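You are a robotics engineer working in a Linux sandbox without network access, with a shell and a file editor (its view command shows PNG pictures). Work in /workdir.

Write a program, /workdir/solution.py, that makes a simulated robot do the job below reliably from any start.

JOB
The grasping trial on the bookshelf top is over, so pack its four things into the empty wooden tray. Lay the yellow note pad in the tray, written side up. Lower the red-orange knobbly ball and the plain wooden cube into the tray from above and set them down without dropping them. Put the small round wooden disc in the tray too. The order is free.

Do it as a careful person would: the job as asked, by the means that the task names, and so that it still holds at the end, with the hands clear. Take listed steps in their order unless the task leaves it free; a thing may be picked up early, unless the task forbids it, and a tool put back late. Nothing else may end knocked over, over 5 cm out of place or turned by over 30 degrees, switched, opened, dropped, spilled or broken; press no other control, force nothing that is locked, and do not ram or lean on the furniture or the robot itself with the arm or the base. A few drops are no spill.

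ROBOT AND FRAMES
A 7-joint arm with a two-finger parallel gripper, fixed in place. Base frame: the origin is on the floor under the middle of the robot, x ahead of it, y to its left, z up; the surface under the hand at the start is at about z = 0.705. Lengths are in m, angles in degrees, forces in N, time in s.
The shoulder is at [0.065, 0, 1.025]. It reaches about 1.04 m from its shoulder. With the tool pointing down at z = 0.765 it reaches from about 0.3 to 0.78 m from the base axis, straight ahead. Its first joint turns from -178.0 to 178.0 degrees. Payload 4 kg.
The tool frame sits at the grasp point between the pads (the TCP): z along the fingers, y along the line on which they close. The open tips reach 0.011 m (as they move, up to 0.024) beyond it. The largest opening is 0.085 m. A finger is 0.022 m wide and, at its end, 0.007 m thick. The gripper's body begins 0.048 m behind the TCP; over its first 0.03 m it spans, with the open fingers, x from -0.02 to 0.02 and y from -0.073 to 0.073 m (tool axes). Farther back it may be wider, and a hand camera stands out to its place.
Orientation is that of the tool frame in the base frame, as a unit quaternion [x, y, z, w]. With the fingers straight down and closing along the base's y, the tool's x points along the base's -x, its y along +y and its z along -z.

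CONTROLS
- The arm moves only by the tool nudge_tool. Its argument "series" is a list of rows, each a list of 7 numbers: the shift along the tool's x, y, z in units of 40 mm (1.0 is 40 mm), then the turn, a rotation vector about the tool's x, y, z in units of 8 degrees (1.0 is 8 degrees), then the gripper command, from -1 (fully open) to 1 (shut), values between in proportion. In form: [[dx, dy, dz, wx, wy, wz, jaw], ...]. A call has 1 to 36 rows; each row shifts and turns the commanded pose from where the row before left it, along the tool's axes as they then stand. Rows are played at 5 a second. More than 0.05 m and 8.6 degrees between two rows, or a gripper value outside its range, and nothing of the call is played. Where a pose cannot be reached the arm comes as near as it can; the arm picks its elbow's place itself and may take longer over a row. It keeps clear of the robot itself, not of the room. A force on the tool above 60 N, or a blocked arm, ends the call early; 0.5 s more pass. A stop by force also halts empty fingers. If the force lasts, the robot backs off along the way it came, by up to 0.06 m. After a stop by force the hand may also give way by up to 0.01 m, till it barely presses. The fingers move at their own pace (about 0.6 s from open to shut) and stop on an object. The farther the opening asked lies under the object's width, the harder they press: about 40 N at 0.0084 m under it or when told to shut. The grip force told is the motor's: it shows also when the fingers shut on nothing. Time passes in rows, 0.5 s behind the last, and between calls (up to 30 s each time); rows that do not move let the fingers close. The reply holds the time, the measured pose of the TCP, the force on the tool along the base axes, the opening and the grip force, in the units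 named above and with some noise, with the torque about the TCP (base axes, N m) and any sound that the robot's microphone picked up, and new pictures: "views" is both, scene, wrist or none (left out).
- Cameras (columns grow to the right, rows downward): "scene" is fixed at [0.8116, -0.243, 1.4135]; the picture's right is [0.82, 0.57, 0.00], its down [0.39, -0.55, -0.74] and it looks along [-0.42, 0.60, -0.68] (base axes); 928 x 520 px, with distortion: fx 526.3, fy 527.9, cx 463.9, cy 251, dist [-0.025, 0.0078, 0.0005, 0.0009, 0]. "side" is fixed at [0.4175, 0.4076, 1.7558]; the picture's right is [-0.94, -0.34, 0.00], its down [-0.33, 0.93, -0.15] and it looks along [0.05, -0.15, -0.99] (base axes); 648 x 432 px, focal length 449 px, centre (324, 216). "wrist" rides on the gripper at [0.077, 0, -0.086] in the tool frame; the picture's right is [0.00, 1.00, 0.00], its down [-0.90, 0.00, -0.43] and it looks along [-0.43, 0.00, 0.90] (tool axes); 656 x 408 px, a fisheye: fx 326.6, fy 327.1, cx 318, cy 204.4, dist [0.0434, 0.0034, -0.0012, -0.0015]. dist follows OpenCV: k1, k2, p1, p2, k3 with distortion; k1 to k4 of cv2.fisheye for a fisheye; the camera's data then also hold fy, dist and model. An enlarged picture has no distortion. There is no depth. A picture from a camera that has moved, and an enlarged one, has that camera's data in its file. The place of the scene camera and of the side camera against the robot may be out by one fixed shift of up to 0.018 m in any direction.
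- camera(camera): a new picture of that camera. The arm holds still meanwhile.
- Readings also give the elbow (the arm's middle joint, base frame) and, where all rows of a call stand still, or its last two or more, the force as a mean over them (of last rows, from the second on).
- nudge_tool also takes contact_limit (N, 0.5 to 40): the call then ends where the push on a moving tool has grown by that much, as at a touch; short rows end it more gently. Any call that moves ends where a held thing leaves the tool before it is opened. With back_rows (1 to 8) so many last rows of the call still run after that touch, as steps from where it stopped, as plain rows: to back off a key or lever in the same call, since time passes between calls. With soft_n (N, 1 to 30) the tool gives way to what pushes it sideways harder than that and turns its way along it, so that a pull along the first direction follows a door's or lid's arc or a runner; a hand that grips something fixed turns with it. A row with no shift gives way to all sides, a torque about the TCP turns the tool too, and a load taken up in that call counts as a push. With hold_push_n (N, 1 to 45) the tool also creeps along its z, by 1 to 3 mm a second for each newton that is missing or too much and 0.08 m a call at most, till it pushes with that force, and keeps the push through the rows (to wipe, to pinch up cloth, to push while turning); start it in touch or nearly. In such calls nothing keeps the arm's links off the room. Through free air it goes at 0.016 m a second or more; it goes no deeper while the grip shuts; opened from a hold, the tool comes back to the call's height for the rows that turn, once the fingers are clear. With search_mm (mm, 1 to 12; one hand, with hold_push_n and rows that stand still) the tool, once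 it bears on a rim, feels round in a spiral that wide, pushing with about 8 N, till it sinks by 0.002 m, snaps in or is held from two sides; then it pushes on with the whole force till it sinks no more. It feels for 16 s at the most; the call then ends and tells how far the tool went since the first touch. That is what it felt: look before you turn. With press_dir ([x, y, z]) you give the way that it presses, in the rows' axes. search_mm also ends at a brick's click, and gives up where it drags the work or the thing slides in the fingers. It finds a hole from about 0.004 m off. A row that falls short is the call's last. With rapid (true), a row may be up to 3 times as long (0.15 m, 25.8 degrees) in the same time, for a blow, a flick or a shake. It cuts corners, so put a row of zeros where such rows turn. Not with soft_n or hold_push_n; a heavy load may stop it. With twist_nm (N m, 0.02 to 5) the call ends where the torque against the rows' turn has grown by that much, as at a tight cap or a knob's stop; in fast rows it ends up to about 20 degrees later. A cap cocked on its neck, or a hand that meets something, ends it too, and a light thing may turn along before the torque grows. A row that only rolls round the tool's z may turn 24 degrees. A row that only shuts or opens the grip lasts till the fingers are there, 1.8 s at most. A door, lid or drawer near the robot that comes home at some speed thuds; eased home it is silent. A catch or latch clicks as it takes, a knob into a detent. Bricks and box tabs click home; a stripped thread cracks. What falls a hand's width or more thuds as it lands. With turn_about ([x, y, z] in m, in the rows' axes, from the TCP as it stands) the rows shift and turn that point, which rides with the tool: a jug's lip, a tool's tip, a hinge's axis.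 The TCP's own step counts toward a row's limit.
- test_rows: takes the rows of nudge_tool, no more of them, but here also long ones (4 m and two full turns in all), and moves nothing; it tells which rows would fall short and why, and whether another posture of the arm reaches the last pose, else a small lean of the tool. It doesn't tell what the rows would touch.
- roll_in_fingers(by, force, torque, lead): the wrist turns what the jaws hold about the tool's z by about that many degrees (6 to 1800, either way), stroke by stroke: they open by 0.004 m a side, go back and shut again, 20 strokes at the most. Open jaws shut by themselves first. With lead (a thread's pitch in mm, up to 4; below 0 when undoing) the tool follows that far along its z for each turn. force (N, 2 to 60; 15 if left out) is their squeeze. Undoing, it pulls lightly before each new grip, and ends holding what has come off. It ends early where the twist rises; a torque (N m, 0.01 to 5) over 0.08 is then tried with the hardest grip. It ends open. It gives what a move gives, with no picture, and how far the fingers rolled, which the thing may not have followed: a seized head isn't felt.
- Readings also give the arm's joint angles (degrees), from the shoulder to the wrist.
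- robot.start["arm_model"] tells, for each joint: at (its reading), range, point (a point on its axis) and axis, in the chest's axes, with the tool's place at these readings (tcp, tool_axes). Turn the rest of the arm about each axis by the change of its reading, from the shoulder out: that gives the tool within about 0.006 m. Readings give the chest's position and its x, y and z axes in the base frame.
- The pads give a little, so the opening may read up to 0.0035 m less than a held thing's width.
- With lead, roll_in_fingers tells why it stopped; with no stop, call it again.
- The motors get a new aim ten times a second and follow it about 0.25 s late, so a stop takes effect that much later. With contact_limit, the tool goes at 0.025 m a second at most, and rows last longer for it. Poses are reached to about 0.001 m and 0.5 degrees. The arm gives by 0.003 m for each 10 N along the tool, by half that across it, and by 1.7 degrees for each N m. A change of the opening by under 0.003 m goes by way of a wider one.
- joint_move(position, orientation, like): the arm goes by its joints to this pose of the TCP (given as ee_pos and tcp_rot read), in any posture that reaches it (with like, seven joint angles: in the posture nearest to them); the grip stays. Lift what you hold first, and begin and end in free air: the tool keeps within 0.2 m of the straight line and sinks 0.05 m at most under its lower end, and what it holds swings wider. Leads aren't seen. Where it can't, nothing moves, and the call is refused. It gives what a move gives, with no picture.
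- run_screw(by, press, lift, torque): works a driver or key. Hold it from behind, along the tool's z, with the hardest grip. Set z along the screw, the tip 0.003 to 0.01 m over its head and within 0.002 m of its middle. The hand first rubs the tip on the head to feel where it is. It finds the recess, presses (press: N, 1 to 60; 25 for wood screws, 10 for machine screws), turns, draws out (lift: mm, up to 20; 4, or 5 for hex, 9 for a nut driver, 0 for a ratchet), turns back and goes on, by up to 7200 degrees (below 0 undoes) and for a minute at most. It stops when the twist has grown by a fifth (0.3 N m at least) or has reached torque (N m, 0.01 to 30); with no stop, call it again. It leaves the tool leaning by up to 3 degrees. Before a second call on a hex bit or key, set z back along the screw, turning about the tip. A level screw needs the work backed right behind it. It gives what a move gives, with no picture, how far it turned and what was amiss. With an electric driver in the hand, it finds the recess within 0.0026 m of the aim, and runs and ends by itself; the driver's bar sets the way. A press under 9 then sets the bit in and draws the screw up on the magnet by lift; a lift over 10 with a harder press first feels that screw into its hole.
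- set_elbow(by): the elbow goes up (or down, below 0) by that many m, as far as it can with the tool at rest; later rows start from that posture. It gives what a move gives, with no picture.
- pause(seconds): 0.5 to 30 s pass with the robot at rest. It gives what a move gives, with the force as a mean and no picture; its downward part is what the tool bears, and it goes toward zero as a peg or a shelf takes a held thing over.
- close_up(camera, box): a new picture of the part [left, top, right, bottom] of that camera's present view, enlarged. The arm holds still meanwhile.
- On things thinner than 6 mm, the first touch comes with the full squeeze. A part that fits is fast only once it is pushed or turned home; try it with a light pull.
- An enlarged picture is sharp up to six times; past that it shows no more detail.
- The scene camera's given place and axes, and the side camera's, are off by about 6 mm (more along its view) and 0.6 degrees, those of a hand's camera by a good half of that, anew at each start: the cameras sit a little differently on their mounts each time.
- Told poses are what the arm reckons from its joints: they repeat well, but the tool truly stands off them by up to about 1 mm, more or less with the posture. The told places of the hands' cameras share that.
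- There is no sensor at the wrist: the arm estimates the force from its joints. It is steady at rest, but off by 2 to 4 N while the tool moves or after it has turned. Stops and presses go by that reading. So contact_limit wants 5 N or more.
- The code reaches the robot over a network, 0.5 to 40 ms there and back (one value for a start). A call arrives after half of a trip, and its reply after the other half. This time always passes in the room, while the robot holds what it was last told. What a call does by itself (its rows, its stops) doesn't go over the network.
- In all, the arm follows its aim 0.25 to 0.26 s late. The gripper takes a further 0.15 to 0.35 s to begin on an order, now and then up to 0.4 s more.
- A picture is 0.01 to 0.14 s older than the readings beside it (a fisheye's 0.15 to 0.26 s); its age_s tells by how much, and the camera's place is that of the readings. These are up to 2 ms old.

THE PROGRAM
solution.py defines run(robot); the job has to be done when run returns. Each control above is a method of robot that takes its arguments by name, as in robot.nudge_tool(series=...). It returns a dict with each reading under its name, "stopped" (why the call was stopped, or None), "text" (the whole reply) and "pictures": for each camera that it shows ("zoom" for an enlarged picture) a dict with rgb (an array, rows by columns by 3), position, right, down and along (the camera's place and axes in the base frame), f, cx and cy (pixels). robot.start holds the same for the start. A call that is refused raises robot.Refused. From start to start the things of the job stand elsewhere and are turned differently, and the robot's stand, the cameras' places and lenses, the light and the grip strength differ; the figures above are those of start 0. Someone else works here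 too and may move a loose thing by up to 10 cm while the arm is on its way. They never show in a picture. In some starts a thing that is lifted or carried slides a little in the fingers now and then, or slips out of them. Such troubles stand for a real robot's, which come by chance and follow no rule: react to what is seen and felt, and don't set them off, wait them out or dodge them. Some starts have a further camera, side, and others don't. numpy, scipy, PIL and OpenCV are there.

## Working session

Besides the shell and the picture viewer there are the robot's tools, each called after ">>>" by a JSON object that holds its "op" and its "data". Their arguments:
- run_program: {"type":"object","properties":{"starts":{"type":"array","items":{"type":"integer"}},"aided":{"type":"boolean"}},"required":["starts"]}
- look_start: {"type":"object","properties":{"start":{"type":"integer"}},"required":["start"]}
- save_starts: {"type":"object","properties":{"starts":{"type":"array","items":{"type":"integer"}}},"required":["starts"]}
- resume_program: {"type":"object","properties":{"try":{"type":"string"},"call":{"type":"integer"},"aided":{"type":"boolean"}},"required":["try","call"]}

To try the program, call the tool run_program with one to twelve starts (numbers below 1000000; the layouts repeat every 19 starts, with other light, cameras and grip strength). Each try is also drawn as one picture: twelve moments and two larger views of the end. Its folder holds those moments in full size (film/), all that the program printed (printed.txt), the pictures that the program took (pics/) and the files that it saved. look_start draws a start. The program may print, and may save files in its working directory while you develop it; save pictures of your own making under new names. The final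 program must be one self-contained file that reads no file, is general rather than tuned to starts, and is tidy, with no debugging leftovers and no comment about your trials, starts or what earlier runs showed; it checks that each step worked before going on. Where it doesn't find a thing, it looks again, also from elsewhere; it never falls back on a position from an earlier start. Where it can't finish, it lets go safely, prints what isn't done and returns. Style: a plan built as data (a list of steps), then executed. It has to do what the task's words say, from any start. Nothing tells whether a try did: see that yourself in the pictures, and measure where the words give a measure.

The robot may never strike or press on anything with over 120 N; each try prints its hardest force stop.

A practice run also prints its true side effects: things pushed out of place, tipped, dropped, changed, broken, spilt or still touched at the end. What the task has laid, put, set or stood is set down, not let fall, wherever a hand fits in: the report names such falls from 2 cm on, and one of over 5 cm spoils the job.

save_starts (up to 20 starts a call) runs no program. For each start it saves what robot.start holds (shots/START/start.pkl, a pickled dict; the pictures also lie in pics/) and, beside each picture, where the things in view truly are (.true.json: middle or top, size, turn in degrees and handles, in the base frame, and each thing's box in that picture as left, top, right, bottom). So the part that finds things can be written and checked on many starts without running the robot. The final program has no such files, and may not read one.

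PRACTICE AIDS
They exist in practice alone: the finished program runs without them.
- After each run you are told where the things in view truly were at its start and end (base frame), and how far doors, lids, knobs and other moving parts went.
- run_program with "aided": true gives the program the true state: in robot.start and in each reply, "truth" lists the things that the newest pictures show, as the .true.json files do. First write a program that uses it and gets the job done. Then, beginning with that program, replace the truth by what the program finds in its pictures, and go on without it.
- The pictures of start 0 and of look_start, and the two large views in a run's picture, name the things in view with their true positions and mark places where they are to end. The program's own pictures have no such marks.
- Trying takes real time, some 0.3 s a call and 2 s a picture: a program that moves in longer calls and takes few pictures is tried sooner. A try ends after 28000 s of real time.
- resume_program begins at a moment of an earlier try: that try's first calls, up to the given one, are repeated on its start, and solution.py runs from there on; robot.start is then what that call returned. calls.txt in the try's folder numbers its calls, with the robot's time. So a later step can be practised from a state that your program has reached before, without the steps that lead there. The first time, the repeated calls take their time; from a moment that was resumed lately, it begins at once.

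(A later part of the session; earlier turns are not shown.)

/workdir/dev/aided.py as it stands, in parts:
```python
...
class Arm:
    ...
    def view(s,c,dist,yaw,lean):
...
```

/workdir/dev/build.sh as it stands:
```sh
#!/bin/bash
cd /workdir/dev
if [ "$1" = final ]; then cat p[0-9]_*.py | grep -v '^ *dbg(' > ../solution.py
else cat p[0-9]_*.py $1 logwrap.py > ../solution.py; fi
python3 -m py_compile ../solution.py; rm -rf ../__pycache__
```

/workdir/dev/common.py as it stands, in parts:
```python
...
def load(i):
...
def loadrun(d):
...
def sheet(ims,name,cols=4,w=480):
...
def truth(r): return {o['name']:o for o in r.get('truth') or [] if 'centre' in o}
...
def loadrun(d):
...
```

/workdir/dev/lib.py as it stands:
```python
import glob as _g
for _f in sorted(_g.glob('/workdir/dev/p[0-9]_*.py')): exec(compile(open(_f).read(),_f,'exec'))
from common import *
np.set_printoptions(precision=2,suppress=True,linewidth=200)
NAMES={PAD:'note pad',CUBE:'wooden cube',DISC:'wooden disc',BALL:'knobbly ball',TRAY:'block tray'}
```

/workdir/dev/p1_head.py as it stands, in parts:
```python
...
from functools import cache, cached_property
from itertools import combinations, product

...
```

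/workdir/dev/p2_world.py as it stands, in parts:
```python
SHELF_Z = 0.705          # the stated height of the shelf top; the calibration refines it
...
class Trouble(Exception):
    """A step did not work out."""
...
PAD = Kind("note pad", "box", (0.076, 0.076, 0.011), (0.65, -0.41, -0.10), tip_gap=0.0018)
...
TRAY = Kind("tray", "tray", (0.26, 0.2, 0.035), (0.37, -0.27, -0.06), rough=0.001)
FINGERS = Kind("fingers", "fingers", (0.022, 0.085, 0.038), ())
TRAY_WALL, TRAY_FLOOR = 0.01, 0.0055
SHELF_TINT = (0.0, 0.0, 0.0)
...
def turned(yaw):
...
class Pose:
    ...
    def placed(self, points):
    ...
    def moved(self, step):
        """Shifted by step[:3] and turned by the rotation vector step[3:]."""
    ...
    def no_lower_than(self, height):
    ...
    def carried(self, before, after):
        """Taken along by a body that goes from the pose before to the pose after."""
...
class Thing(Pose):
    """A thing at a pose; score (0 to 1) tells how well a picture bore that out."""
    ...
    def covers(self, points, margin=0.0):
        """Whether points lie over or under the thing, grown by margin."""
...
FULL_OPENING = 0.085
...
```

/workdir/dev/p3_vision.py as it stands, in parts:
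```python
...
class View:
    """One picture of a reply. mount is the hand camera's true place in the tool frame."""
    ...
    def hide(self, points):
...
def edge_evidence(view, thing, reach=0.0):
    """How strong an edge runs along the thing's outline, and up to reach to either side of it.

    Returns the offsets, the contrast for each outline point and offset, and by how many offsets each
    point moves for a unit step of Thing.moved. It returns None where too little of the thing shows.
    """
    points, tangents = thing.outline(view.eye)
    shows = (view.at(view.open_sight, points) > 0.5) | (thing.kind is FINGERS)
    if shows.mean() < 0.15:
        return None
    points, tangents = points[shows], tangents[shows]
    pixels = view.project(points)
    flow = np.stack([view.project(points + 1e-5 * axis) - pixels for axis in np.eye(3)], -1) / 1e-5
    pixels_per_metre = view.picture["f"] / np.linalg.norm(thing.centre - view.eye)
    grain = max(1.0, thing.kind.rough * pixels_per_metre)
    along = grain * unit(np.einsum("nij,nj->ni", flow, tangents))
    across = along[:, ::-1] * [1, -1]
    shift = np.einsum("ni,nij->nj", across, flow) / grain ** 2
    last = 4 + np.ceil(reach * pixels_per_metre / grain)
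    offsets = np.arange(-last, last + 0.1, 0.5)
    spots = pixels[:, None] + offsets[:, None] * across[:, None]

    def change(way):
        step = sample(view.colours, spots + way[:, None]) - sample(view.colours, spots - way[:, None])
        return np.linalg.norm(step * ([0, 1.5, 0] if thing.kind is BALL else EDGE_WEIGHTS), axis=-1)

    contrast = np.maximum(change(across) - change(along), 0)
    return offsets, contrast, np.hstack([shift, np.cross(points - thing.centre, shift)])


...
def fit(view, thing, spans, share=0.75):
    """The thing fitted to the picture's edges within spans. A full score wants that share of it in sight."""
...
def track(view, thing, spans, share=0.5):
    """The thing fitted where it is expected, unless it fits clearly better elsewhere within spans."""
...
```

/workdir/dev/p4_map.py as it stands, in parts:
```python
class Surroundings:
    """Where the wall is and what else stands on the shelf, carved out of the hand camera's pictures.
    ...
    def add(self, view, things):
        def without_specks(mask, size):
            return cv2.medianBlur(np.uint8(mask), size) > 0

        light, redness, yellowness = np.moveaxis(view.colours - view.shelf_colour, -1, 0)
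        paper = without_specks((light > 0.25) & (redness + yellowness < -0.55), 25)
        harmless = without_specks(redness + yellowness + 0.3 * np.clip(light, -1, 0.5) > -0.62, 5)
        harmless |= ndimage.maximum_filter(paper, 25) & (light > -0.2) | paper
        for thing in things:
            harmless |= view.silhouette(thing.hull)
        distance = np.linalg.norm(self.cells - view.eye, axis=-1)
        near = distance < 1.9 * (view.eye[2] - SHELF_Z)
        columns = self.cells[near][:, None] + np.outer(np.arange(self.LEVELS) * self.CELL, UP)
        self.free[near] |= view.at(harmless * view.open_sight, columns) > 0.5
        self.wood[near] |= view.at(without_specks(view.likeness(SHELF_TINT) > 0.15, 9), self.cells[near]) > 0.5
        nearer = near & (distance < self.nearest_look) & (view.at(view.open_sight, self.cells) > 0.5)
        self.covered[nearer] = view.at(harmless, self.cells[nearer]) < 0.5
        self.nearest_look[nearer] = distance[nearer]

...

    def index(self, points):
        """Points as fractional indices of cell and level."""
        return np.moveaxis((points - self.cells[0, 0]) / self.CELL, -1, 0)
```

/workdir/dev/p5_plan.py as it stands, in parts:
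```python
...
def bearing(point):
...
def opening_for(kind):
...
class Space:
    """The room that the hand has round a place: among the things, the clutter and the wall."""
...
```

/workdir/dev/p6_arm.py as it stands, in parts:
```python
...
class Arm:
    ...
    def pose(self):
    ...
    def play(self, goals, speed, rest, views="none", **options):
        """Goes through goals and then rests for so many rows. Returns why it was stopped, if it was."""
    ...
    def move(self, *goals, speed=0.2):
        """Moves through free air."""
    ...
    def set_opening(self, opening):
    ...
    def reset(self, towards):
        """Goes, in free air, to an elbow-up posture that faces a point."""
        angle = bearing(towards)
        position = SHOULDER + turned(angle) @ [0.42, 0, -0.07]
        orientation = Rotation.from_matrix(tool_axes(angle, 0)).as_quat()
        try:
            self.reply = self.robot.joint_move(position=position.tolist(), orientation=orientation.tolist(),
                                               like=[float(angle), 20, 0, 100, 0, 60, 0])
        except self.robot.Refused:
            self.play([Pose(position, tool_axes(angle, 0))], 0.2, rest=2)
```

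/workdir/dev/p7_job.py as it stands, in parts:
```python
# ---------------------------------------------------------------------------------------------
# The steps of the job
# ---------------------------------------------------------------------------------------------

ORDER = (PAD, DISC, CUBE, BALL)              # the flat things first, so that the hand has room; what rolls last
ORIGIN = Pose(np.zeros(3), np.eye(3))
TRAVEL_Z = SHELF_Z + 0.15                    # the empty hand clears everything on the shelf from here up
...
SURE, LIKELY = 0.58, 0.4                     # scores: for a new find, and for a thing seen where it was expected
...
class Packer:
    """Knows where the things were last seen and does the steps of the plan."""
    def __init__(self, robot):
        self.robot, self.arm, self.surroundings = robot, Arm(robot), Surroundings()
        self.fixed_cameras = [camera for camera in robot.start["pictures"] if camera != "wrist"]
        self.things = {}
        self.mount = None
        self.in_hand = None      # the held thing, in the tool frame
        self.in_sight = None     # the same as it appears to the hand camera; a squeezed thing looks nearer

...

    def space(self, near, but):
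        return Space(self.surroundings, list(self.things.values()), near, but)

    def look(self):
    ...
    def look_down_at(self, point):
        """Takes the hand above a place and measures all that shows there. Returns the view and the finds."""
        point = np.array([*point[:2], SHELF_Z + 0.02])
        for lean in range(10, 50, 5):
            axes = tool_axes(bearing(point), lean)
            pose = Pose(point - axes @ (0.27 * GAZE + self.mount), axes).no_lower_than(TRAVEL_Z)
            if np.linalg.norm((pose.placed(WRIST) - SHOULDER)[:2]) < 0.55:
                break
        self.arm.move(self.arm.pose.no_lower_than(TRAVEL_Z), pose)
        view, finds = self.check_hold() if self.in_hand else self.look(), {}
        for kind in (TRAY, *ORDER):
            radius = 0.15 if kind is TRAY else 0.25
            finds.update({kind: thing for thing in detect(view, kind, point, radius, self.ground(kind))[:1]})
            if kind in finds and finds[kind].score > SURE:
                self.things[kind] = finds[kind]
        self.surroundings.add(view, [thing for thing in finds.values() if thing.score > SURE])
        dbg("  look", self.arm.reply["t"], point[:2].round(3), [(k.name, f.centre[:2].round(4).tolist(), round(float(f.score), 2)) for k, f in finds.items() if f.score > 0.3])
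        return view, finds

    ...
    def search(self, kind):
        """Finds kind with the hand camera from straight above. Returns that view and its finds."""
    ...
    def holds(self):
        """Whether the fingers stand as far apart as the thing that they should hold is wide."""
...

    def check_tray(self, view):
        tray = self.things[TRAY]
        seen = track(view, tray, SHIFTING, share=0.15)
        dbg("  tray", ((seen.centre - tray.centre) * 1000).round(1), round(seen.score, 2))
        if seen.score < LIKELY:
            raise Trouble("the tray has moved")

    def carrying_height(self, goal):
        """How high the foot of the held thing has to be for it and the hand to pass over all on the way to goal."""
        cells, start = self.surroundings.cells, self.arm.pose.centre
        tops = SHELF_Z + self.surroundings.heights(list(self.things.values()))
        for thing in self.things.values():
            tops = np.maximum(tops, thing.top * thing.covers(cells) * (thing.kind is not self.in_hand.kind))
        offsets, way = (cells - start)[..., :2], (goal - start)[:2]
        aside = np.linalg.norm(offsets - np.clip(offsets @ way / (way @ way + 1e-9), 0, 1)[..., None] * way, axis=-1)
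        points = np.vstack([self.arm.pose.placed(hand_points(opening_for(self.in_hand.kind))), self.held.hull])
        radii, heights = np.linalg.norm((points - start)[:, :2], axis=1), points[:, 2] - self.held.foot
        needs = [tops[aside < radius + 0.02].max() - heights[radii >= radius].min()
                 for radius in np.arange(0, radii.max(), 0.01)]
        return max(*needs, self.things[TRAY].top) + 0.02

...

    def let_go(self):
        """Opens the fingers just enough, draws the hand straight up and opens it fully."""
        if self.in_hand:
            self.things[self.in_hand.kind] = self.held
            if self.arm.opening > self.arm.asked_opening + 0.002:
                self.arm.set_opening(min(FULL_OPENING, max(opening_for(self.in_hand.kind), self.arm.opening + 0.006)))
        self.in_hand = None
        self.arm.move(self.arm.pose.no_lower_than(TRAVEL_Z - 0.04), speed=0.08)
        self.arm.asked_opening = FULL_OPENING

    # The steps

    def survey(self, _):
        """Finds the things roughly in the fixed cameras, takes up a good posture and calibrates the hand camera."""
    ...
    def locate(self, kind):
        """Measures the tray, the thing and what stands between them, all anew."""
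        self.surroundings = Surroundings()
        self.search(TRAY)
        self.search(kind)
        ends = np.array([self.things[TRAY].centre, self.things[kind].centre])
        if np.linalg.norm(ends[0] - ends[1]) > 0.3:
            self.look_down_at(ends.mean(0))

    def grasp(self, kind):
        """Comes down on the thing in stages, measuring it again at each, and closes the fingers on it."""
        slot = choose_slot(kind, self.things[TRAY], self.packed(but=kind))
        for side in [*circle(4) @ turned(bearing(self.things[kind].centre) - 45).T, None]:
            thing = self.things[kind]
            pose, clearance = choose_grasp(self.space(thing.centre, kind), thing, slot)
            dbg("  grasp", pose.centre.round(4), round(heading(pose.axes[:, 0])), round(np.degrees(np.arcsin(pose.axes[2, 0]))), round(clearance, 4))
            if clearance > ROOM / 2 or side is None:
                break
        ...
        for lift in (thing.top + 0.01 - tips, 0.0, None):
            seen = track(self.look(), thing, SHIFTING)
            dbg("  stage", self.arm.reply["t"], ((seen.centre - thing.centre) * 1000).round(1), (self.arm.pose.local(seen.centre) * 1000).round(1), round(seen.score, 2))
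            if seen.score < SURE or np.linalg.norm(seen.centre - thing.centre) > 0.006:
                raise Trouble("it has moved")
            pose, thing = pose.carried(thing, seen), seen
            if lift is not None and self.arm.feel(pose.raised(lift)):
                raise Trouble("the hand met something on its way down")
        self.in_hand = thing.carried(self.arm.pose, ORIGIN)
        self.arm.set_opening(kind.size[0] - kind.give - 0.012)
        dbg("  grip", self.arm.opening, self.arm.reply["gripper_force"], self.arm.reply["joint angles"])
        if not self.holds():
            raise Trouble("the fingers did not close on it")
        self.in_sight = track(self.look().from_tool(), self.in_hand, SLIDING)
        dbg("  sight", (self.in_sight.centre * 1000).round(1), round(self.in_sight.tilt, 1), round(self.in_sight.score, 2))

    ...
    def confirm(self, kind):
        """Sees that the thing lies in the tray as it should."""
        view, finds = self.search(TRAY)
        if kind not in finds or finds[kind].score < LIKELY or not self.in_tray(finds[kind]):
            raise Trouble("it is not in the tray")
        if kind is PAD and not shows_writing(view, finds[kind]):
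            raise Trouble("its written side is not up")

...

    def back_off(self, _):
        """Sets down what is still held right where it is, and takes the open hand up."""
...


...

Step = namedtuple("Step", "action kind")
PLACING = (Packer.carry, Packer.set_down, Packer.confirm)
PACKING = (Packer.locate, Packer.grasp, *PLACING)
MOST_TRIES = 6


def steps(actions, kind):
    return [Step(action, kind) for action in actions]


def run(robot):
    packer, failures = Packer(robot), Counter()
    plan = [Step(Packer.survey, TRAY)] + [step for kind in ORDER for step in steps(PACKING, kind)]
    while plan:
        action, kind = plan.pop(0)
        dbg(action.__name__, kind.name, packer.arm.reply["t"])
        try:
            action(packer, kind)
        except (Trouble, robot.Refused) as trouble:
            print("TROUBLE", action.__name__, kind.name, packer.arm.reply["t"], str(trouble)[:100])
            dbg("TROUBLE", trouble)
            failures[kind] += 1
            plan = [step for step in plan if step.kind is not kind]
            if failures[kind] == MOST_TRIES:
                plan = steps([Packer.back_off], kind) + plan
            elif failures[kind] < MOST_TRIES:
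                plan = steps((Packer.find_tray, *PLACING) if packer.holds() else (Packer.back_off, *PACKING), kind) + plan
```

View /workdir/dev/v1.jpg

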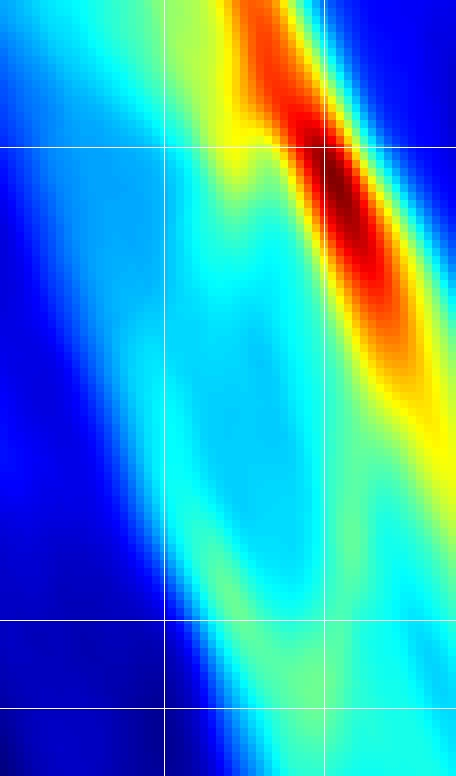

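```bash
cd /workdir/dev; sed -i 's/TRAY_WALL, TRAY_FLOOR = 0.01, 0.0055/TRAY_WALL, TRAY_FLOOR = 0.006, 0.006/' p2_world.py
cat >> lib.py <<'E'
import re,glob,sys
def mount_of(d):
    l=[l for l in open(d+'/dbg.txt') if 'mount' in l][0]
    return np.array(list(map(float,re.search(r'\[(.*?)\]',l).group(1).split())))/1000
def true_things(r):
    T=truth(r)
    return {k:Thing(np.array(T[n]['centre']),turned(T[n].get('yaw',0)),k) for k,n in NAMES.items() if n in T}
E
cat > t_traymove.py <<'E'
from lib import *
rng=np.random.default_rng(0); A=[];B=[]
for d in sorted(glob.glob('../runs/009_*')):
    L=loadrun(d); m=mount_of(d)
    for n,k,r in L[1:]:
        T=true_things(r)
        if 'wrist' not in r['pictures'] or TRAY not in T or r['gripper_force']<5 or not T[TRAY].covers(np.array(r['ee_pos'])): continue
        v=View(r,'wrist',m); tray=T[TRAY]
        for k,t in T.items():
            if k is not TRAY and np.linalg.norm(t.centre-r['ee_pos'])<0.04: v.hide(t.hull)
        def test(t):
            here=fit(v,t,(0.005,0.005,0,0,0,0.03),0.15); s=track(v,t,(0.05,0.05,0,0,0,0.2),0.15); return here.score,s.score,np.abs(s.hull-t.hull).max()*1000
        A.append(test(tray.moved(np.r_[rng.normal(0,0.001,2),0,0,0,0])))
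        for _ in range(4):
            a=rng.uniform(0,6.28); dd=rng.uniform(0.015,0.1); B.append((*test(tray.moved(np.r_[dd*np.cos(a),dd*np.sin(a),0,0,0,0])),dd*1000))
A,B=np.array(A),np.array(B); q=[0,1,5,25,50,75,95,99,100]
for X in (A,B): print(np.percentile(X,q,axis=0).T)
for th in (0.4,0.5,0.55,0.6): print(th,[((X[:,0]<th)).mean() for X in (A,B)],[((X[:,1]<th)|(X[:,2]>10)).mean() for X in (A,B)])
E
python3 t_traymove.py
```

```text
[[ 0.    0.    0.82  0.86  0.89  0.91  0.96  0.97  0.98]
 [ 0.    0.    0.81  0.86  0.88  0.91  0.95  0.97  0.98]
 [ 0.    0.    1.02  1.96  2.85  4.59 10.18 14.6  16.31]]
[[  0.     0.     0.     0.18   0.3    0.48   0.8    0.91   0.95]
 [  0.     0.     0.26   0.57   0.8    0.88   0.93   0.97   0.98]
 [  0.     0.     9.09  20.28  35.52  51.86  70.26  83.32 102.62]
 [ 15.03  16.17  20.64  37.9   58.89  79.87  95.78  99.03  99.58]]
0.4 [np.float64(0.025974025974025976), np.float64(0.6785714285714286)] [np.float64(0.07792207792207792), np.float64(0.9772727272727273)]
0.5 [np.float64(0.025974025974025976), np.float64(0.7727272727272727)] [np.float64(0.07792207792207792), np.float64(0.9805194805194806)]
0.55 [np.float64(0.025974025974025976), np.float64(0.8474025974025974)] [np.float64(0.07792207792207792), np.float64(0.9805194805194806)]
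0.6 [np.float64(0.025974025974025976), np.float64(0.8831168831168831)] [np.float64(0.07792207792207792), np.float64(0.9805194805194806)]
```

```bash
cd /workdir/dev; cat > t_cls.py <<'E'
from lib import *
def classes(view):
        def without_specks(mask, size):
            return cv2.medianBlur(np.uint8(mask), size) > 0
        light, redness, yellowness = np.moveaxis(view.colours - view.shelf_colour, -1, 0)
        warmth=redness+yellowness
        paper = without_specks((light > 0.25) & (warmth < -0.6), 31)
        dark = without_specks(warmth + 0.55 * light < -0.85, 3)
        pale = without_specks(warmth < -0.5, 7) & ~ndimage.maximum_filter(paper, 31)
        return paper,dark&~paper,pale
ims=[]
for j,d in enumerate(sorted(glob.glob('../runs/009_*'))):
    L=loadrun(d)
    R=[r for n,k,r in L[4:] if 'wrist' in r['pictures'] and r['ee_pos'][2]>0.85]
    for r in (R[1],R[2],R[-2]):
        v=View(r,'wrist'); im=r['pictures']['wrist']['rgb'].copy()
        for m,c in zip(classes(v),((0,255,0),(0,120,255),(255,0,255))):
            m=m&(v.open_sight>0); im[m&~ndimage.binary_erosion(m,iterations=2)]=c
        ims.append(im)
sheet(ims,'v1.jpg',cols=3,w=480)
E
python3 t_cls.py
```

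```text
(no output)
```

View /workdir/dev/v1.jpg

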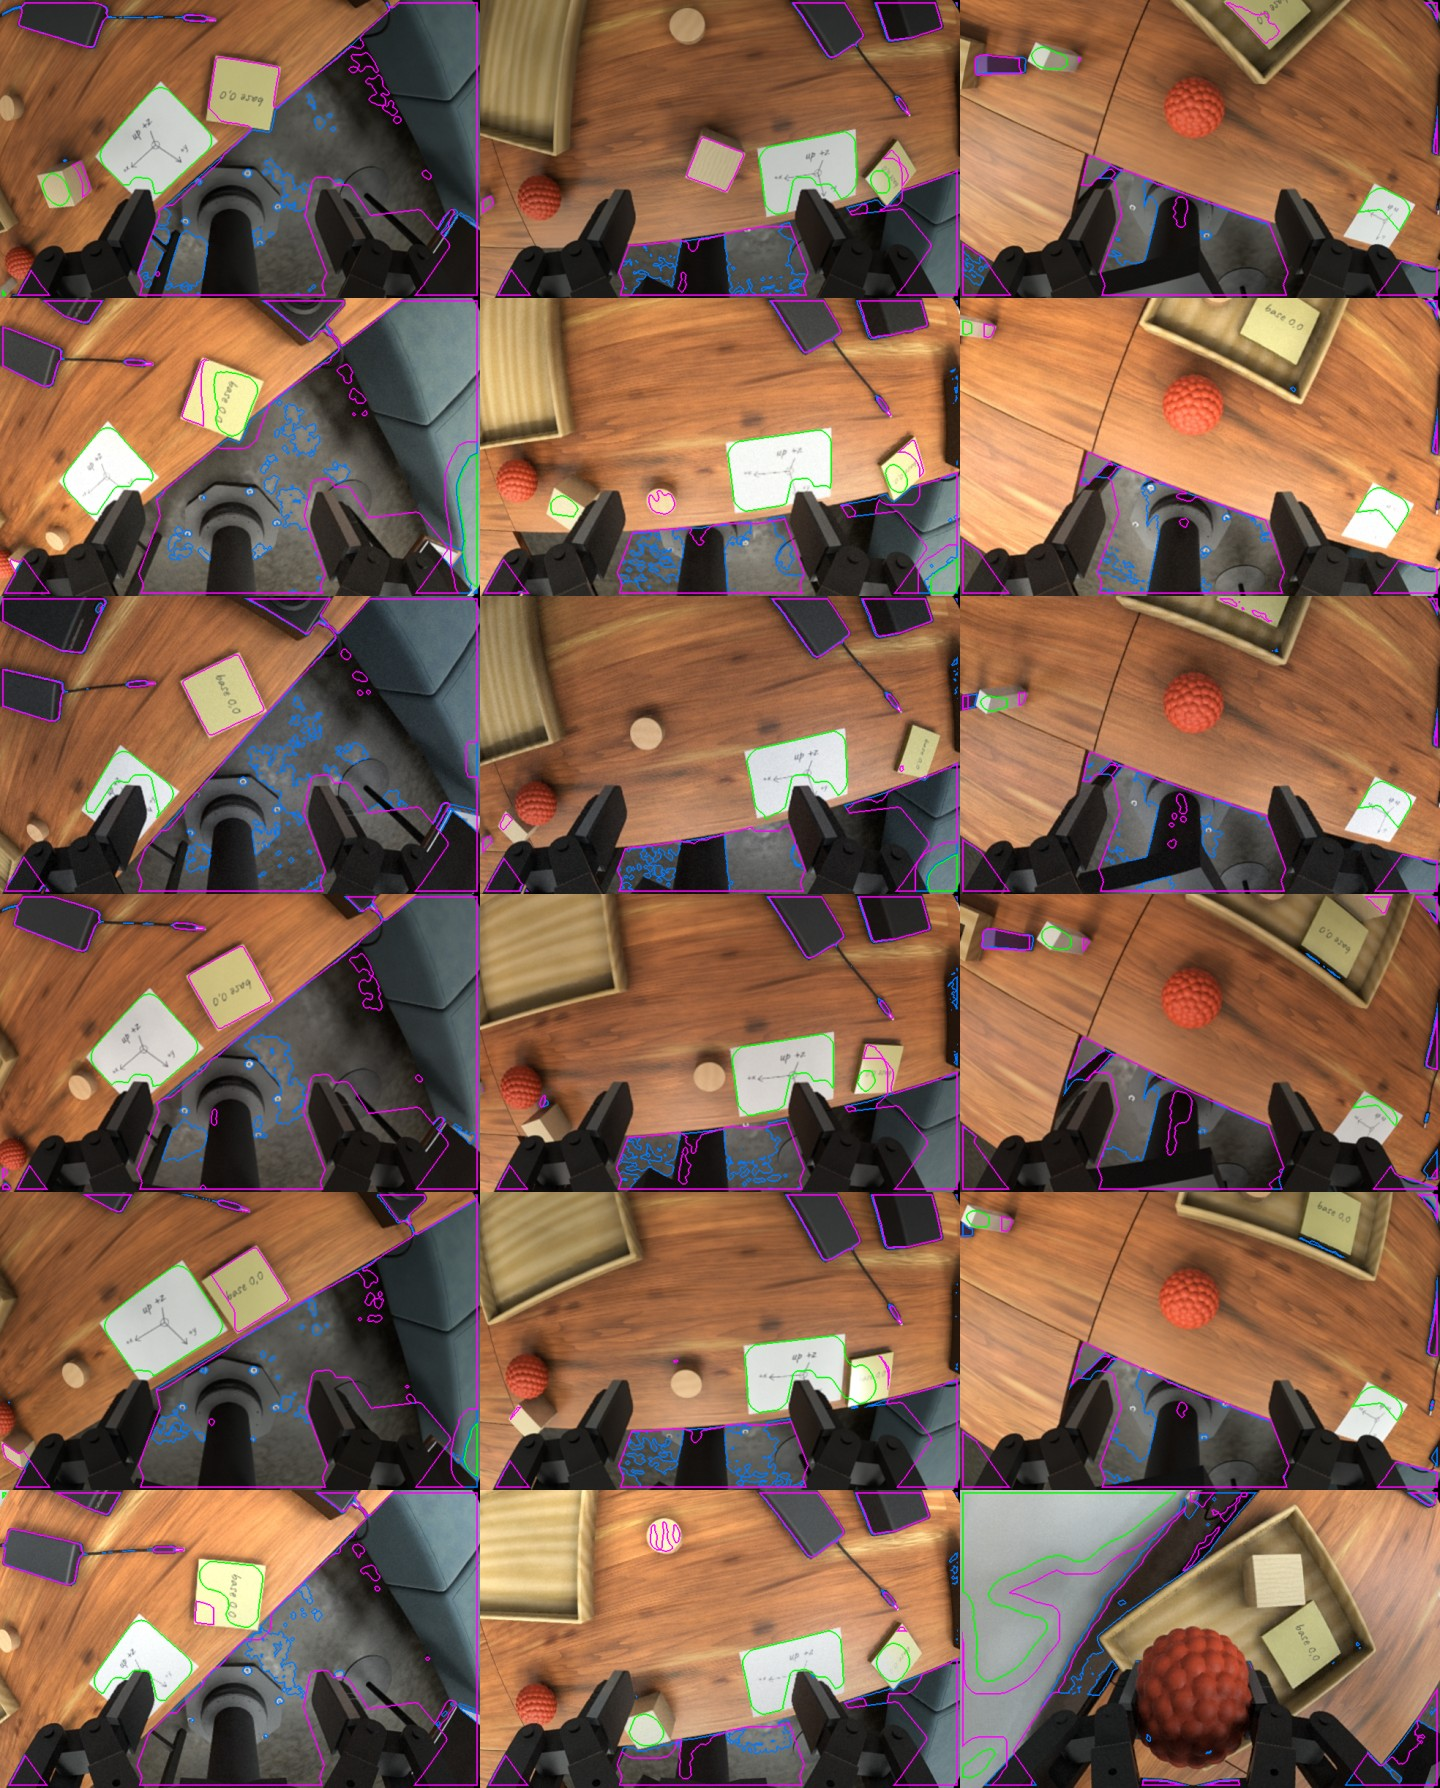

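```bash
cd /workdir/dev; cat > ed.py <<'E'
def sub(path,*pairs):
    s=open(path).read()
    for a,b in zip(pairs[::2],pairs[1::2]):
        assert s.count(a)==1,(s.count(a),a)
        s=s.replace(a,b)
    open(path,'w').write(s)
def between(path,a,b,new):
    s=open(path).read(); i=s.index(a); j=s.index(b,i) if b else len(s)
    open(path,'w').write(s[:i]+new+s[j:])
E
python3 - <<'E'
from ed import *
between('p4_map.py','        paper = without','        for thing in things:','''        warmth = redness + yellowness
        paper = without_specks((light > 0.2) & (warmth < -0.78), 31)
        dark = without_specks(warmth + 0.55 * light < -0.85, 3) & ~paper
        pale = without_specks(warmth < -0.52, 7) & ~ndimage.maximum_filter(paper, 35)
        harmless = ~dark & ~pale
''')
sub('p4_map.py','''    def index(self, points):''','''    def distances_from_way(self, start, goal):
        offsets, way = (self.cells - start)[..., :2], (goal - start)[:2]
        return np.linalg.norm(offsets - np.clip(offsets @ way / (way @ way + 1e-9), 0, 1)[..., None] * way, axis=-1)

    def index(self, points):''')
sub('p3_vision.py',"if shows.mean() < 0.15:","if shows.sum() < 10:")
sub('p7_job.py','''        self.things = {}
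''','''        self.things = {}
        self.off_centre = {}     # how far from the middle of the view each thing was when it was measured
        self.laid = set()        # the things that were last let go while they stood on something
''','''            if kind in finds and finds[kind].score > SURE:
                self.things[kind] = finds[kind]
''','''            if kind in finds and finds[kind].score > SURE:
                off_centre = np.linalg.norm((finds[kind].centre - point)[:2])
                if off_centre < max(0.1, self.off_centre.get(kind, np.inf)):
                    self.things[kind], self.off_centre[kind] = finds[kind], off_centre
''',"[thing for thing in finds.values() if thing.score > SURE])","[thing for thing in finds.values() if thing.score > SURE] + self.standing())",
'''    def space(self, near, but):
        return Space(self.surroundings, list(self.things.values()), near, but)
''','''    def standing(self):
        """The things that are not in the hand."""
        return [thing for kind, thing in self.things.items() if not self.in_hand or kind is not self.in_hand.kind]

    def space(self, near, but):
        return Space(self.surroundings, self.standing(), near, but)
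''')
between('p7_job.py','    def check_tray','    def carrying_height','''    def check_tray(self, view):
        """Sees that the tray's edges, as far as they show, are still where they were measured."""
        score = fit(view, self.things[TRAY], (0.005, 0.005, 0, 0, 0, 0.03), share=0).score
        dbg("  tray", round(score, 2))
        if 0 < score < 0.66:
            raise Trouble("the tray has moved")

''')
between('p7_job.py','        cells, start = self.surr','        points = np.vstack([self.arm.pose.placed(hand','''        start, tops = self.arm.pose.centre, SHELF_Z + self.surroundings.heights(self.standing())
        for thing in self.standing():
            tops = np.maximum(tops, thing.top * thing.covers(self.surroundings.cells))
        aside = self.surroundings.distances_from_way(start, goal)
''')
between('p7_job.py','    def let_go','    # The steps\n\n    def survey','''    def let_go(self):
        """Opens the fingers just enough and draws the hand straight up; on its next move it opens fully."""
        if self.holds():
            self.laid.add(self.in_hand.kind)
        if self.in_hand:
            self.things[self.in_hand.kind] = self.held
            if self.arm.opening > self.arm.asked_opening + 0.002:
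                self.arm.set_opening(min(FULL_OPENING, max(opening_for(self.in_hand.kind), self.arm.opening + 0.006)))
        self.in_hand = None
        self.arm.move(self.arm.pose.no_lower_than(TRAVEL_Z - 0.04), speed=0.08)
        self.arm.asked_opening = FULL_OPENING

''')
between('p7_job.py','        self.surroundings = Surroundings()\n','    def grasp','''        if abs(self.arm.reply["joint angles"][2]) > 30:      # the elbow has swung out
            self.arm.reset(towards=self.arm.pose.centre)
        self.surroundings, self.off_centre = Surroundings(), {}
        self.search(TRAY)
        self.search(kind)
        aside = self.surroundings.distances_from_way(self.things[kind].centre, self.things[TRAY].centre)
        for side in (-90, 90, -90):      # what seems to stand high on the way is looked at from the side
            heights = self.surroundings.heights(self.standing())
            doubtful = (heights > TRAY.size[2]) & (aside < 0.12)
            if doubtful.any():
                spot = self.surroundings.cells[doubtful][aside[doubtful].argmin()]
                self.look_down_at(spot + turned(bearing(spot) + side) @ [0.08, 0, 0])

''')
sub('p7_job.py','''        self.in_hand = thing.carried(self.arm.pose, ORIGIN)
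''','''        self.in_hand = self.in_sight = thing.carried(self.arm.pose, ORIGIN)
        self.laid.discard(kind)
''','''        if kind is PAD and not shows''','''        if kind not in self.laid:
            raise Trouble("it got into the tray without being set down")
        if kind is PAD and not shows''','def back_off','def free_hand')
between('p7_job.py','Step = namedtuple',None,'''Step = namedtuple("Step", "action kind")
PLACING = (Packer.carry, Packer.set_down, Packer.confirm)
PACKING = (Packer.locate, Packer.grasp, *PLACING)
TRIES_IN_A_ROW, MOST_TRIES = 3, 9


def steps(actions, *kinds):
    return [Step(action, kind) for kind in kinds for action in actions]


def mended(plan, failed, failures, holding):
    """The plan to go on with after a step has failed, the so-manieth for its thing."""
    kind = failed.kind
    rest = list(dropwhile(lambda step: step.kind is kind, plan))
    if failures >= MOST_TRIES:
        return rest if failed.action is Packer.free_hand else steps([Packer.free_hand], kind) + rest
    if holding:
        return steps([Packer.find_tray, *PLACING], kind) + rest
    if failures % TRIES_IN_A_ROW:
        return steps([Packer.free_hand, *PACKING], kind) + rest
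    return steps([Packer.free_hand], kind) + rest + steps(PACKING, kind) + steps([Packer.confirm], *ORDER)


def run(robot):
    packer, failures, undone = Packer(robot), Counter(), dict.fromkeys(ORDER, "it was not begun")
    plan = steps([Packer.survey], TRAY) + steps(PACKING, *ORDER) + steps([Packer.confirm], *ORDER)
    while plan:
        step = plan.pop(0)
        dbg(step.action.__name__, step.kind.name, packer.arm.reply["t"])
        try:
            step.action(packer, step.kind)
            if step.action is Packer.confirm:
                undone.pop(step.kind, None)
        except (Trouble, robot.Refused) as trouble:
            dbg("TROUBLE", trouble); print("TROUBLE", step.action.__name__, step.kind.name, packer.arm.reply["t"], str(trouble)[:100])
            failures[step.kind] += 1
            undone[step.kind] = trouble
            plan = mended(plan, step, failures[step.kind], packer.holds())
    for kind, reason in undone.items():
        print(f"Not done: the {kind.name} ({reason}).")
    if not undone:
        print("All four things are in the tray.")
''')
sub('p1_head.py','combinations, product','combinations, dropwhile, product')
sub('p6_arm.py','''        try:
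            self.reply = self.robot.joint_move''','''        if self.pose.centre[2] < position[2]:
            self.play([self.pose.no_lower_than(position[2])], 0.2, rest=0)
        try:
            self.reply = self.robot.joint_move''')
E
./build.sh
```

```text
(no output)
```

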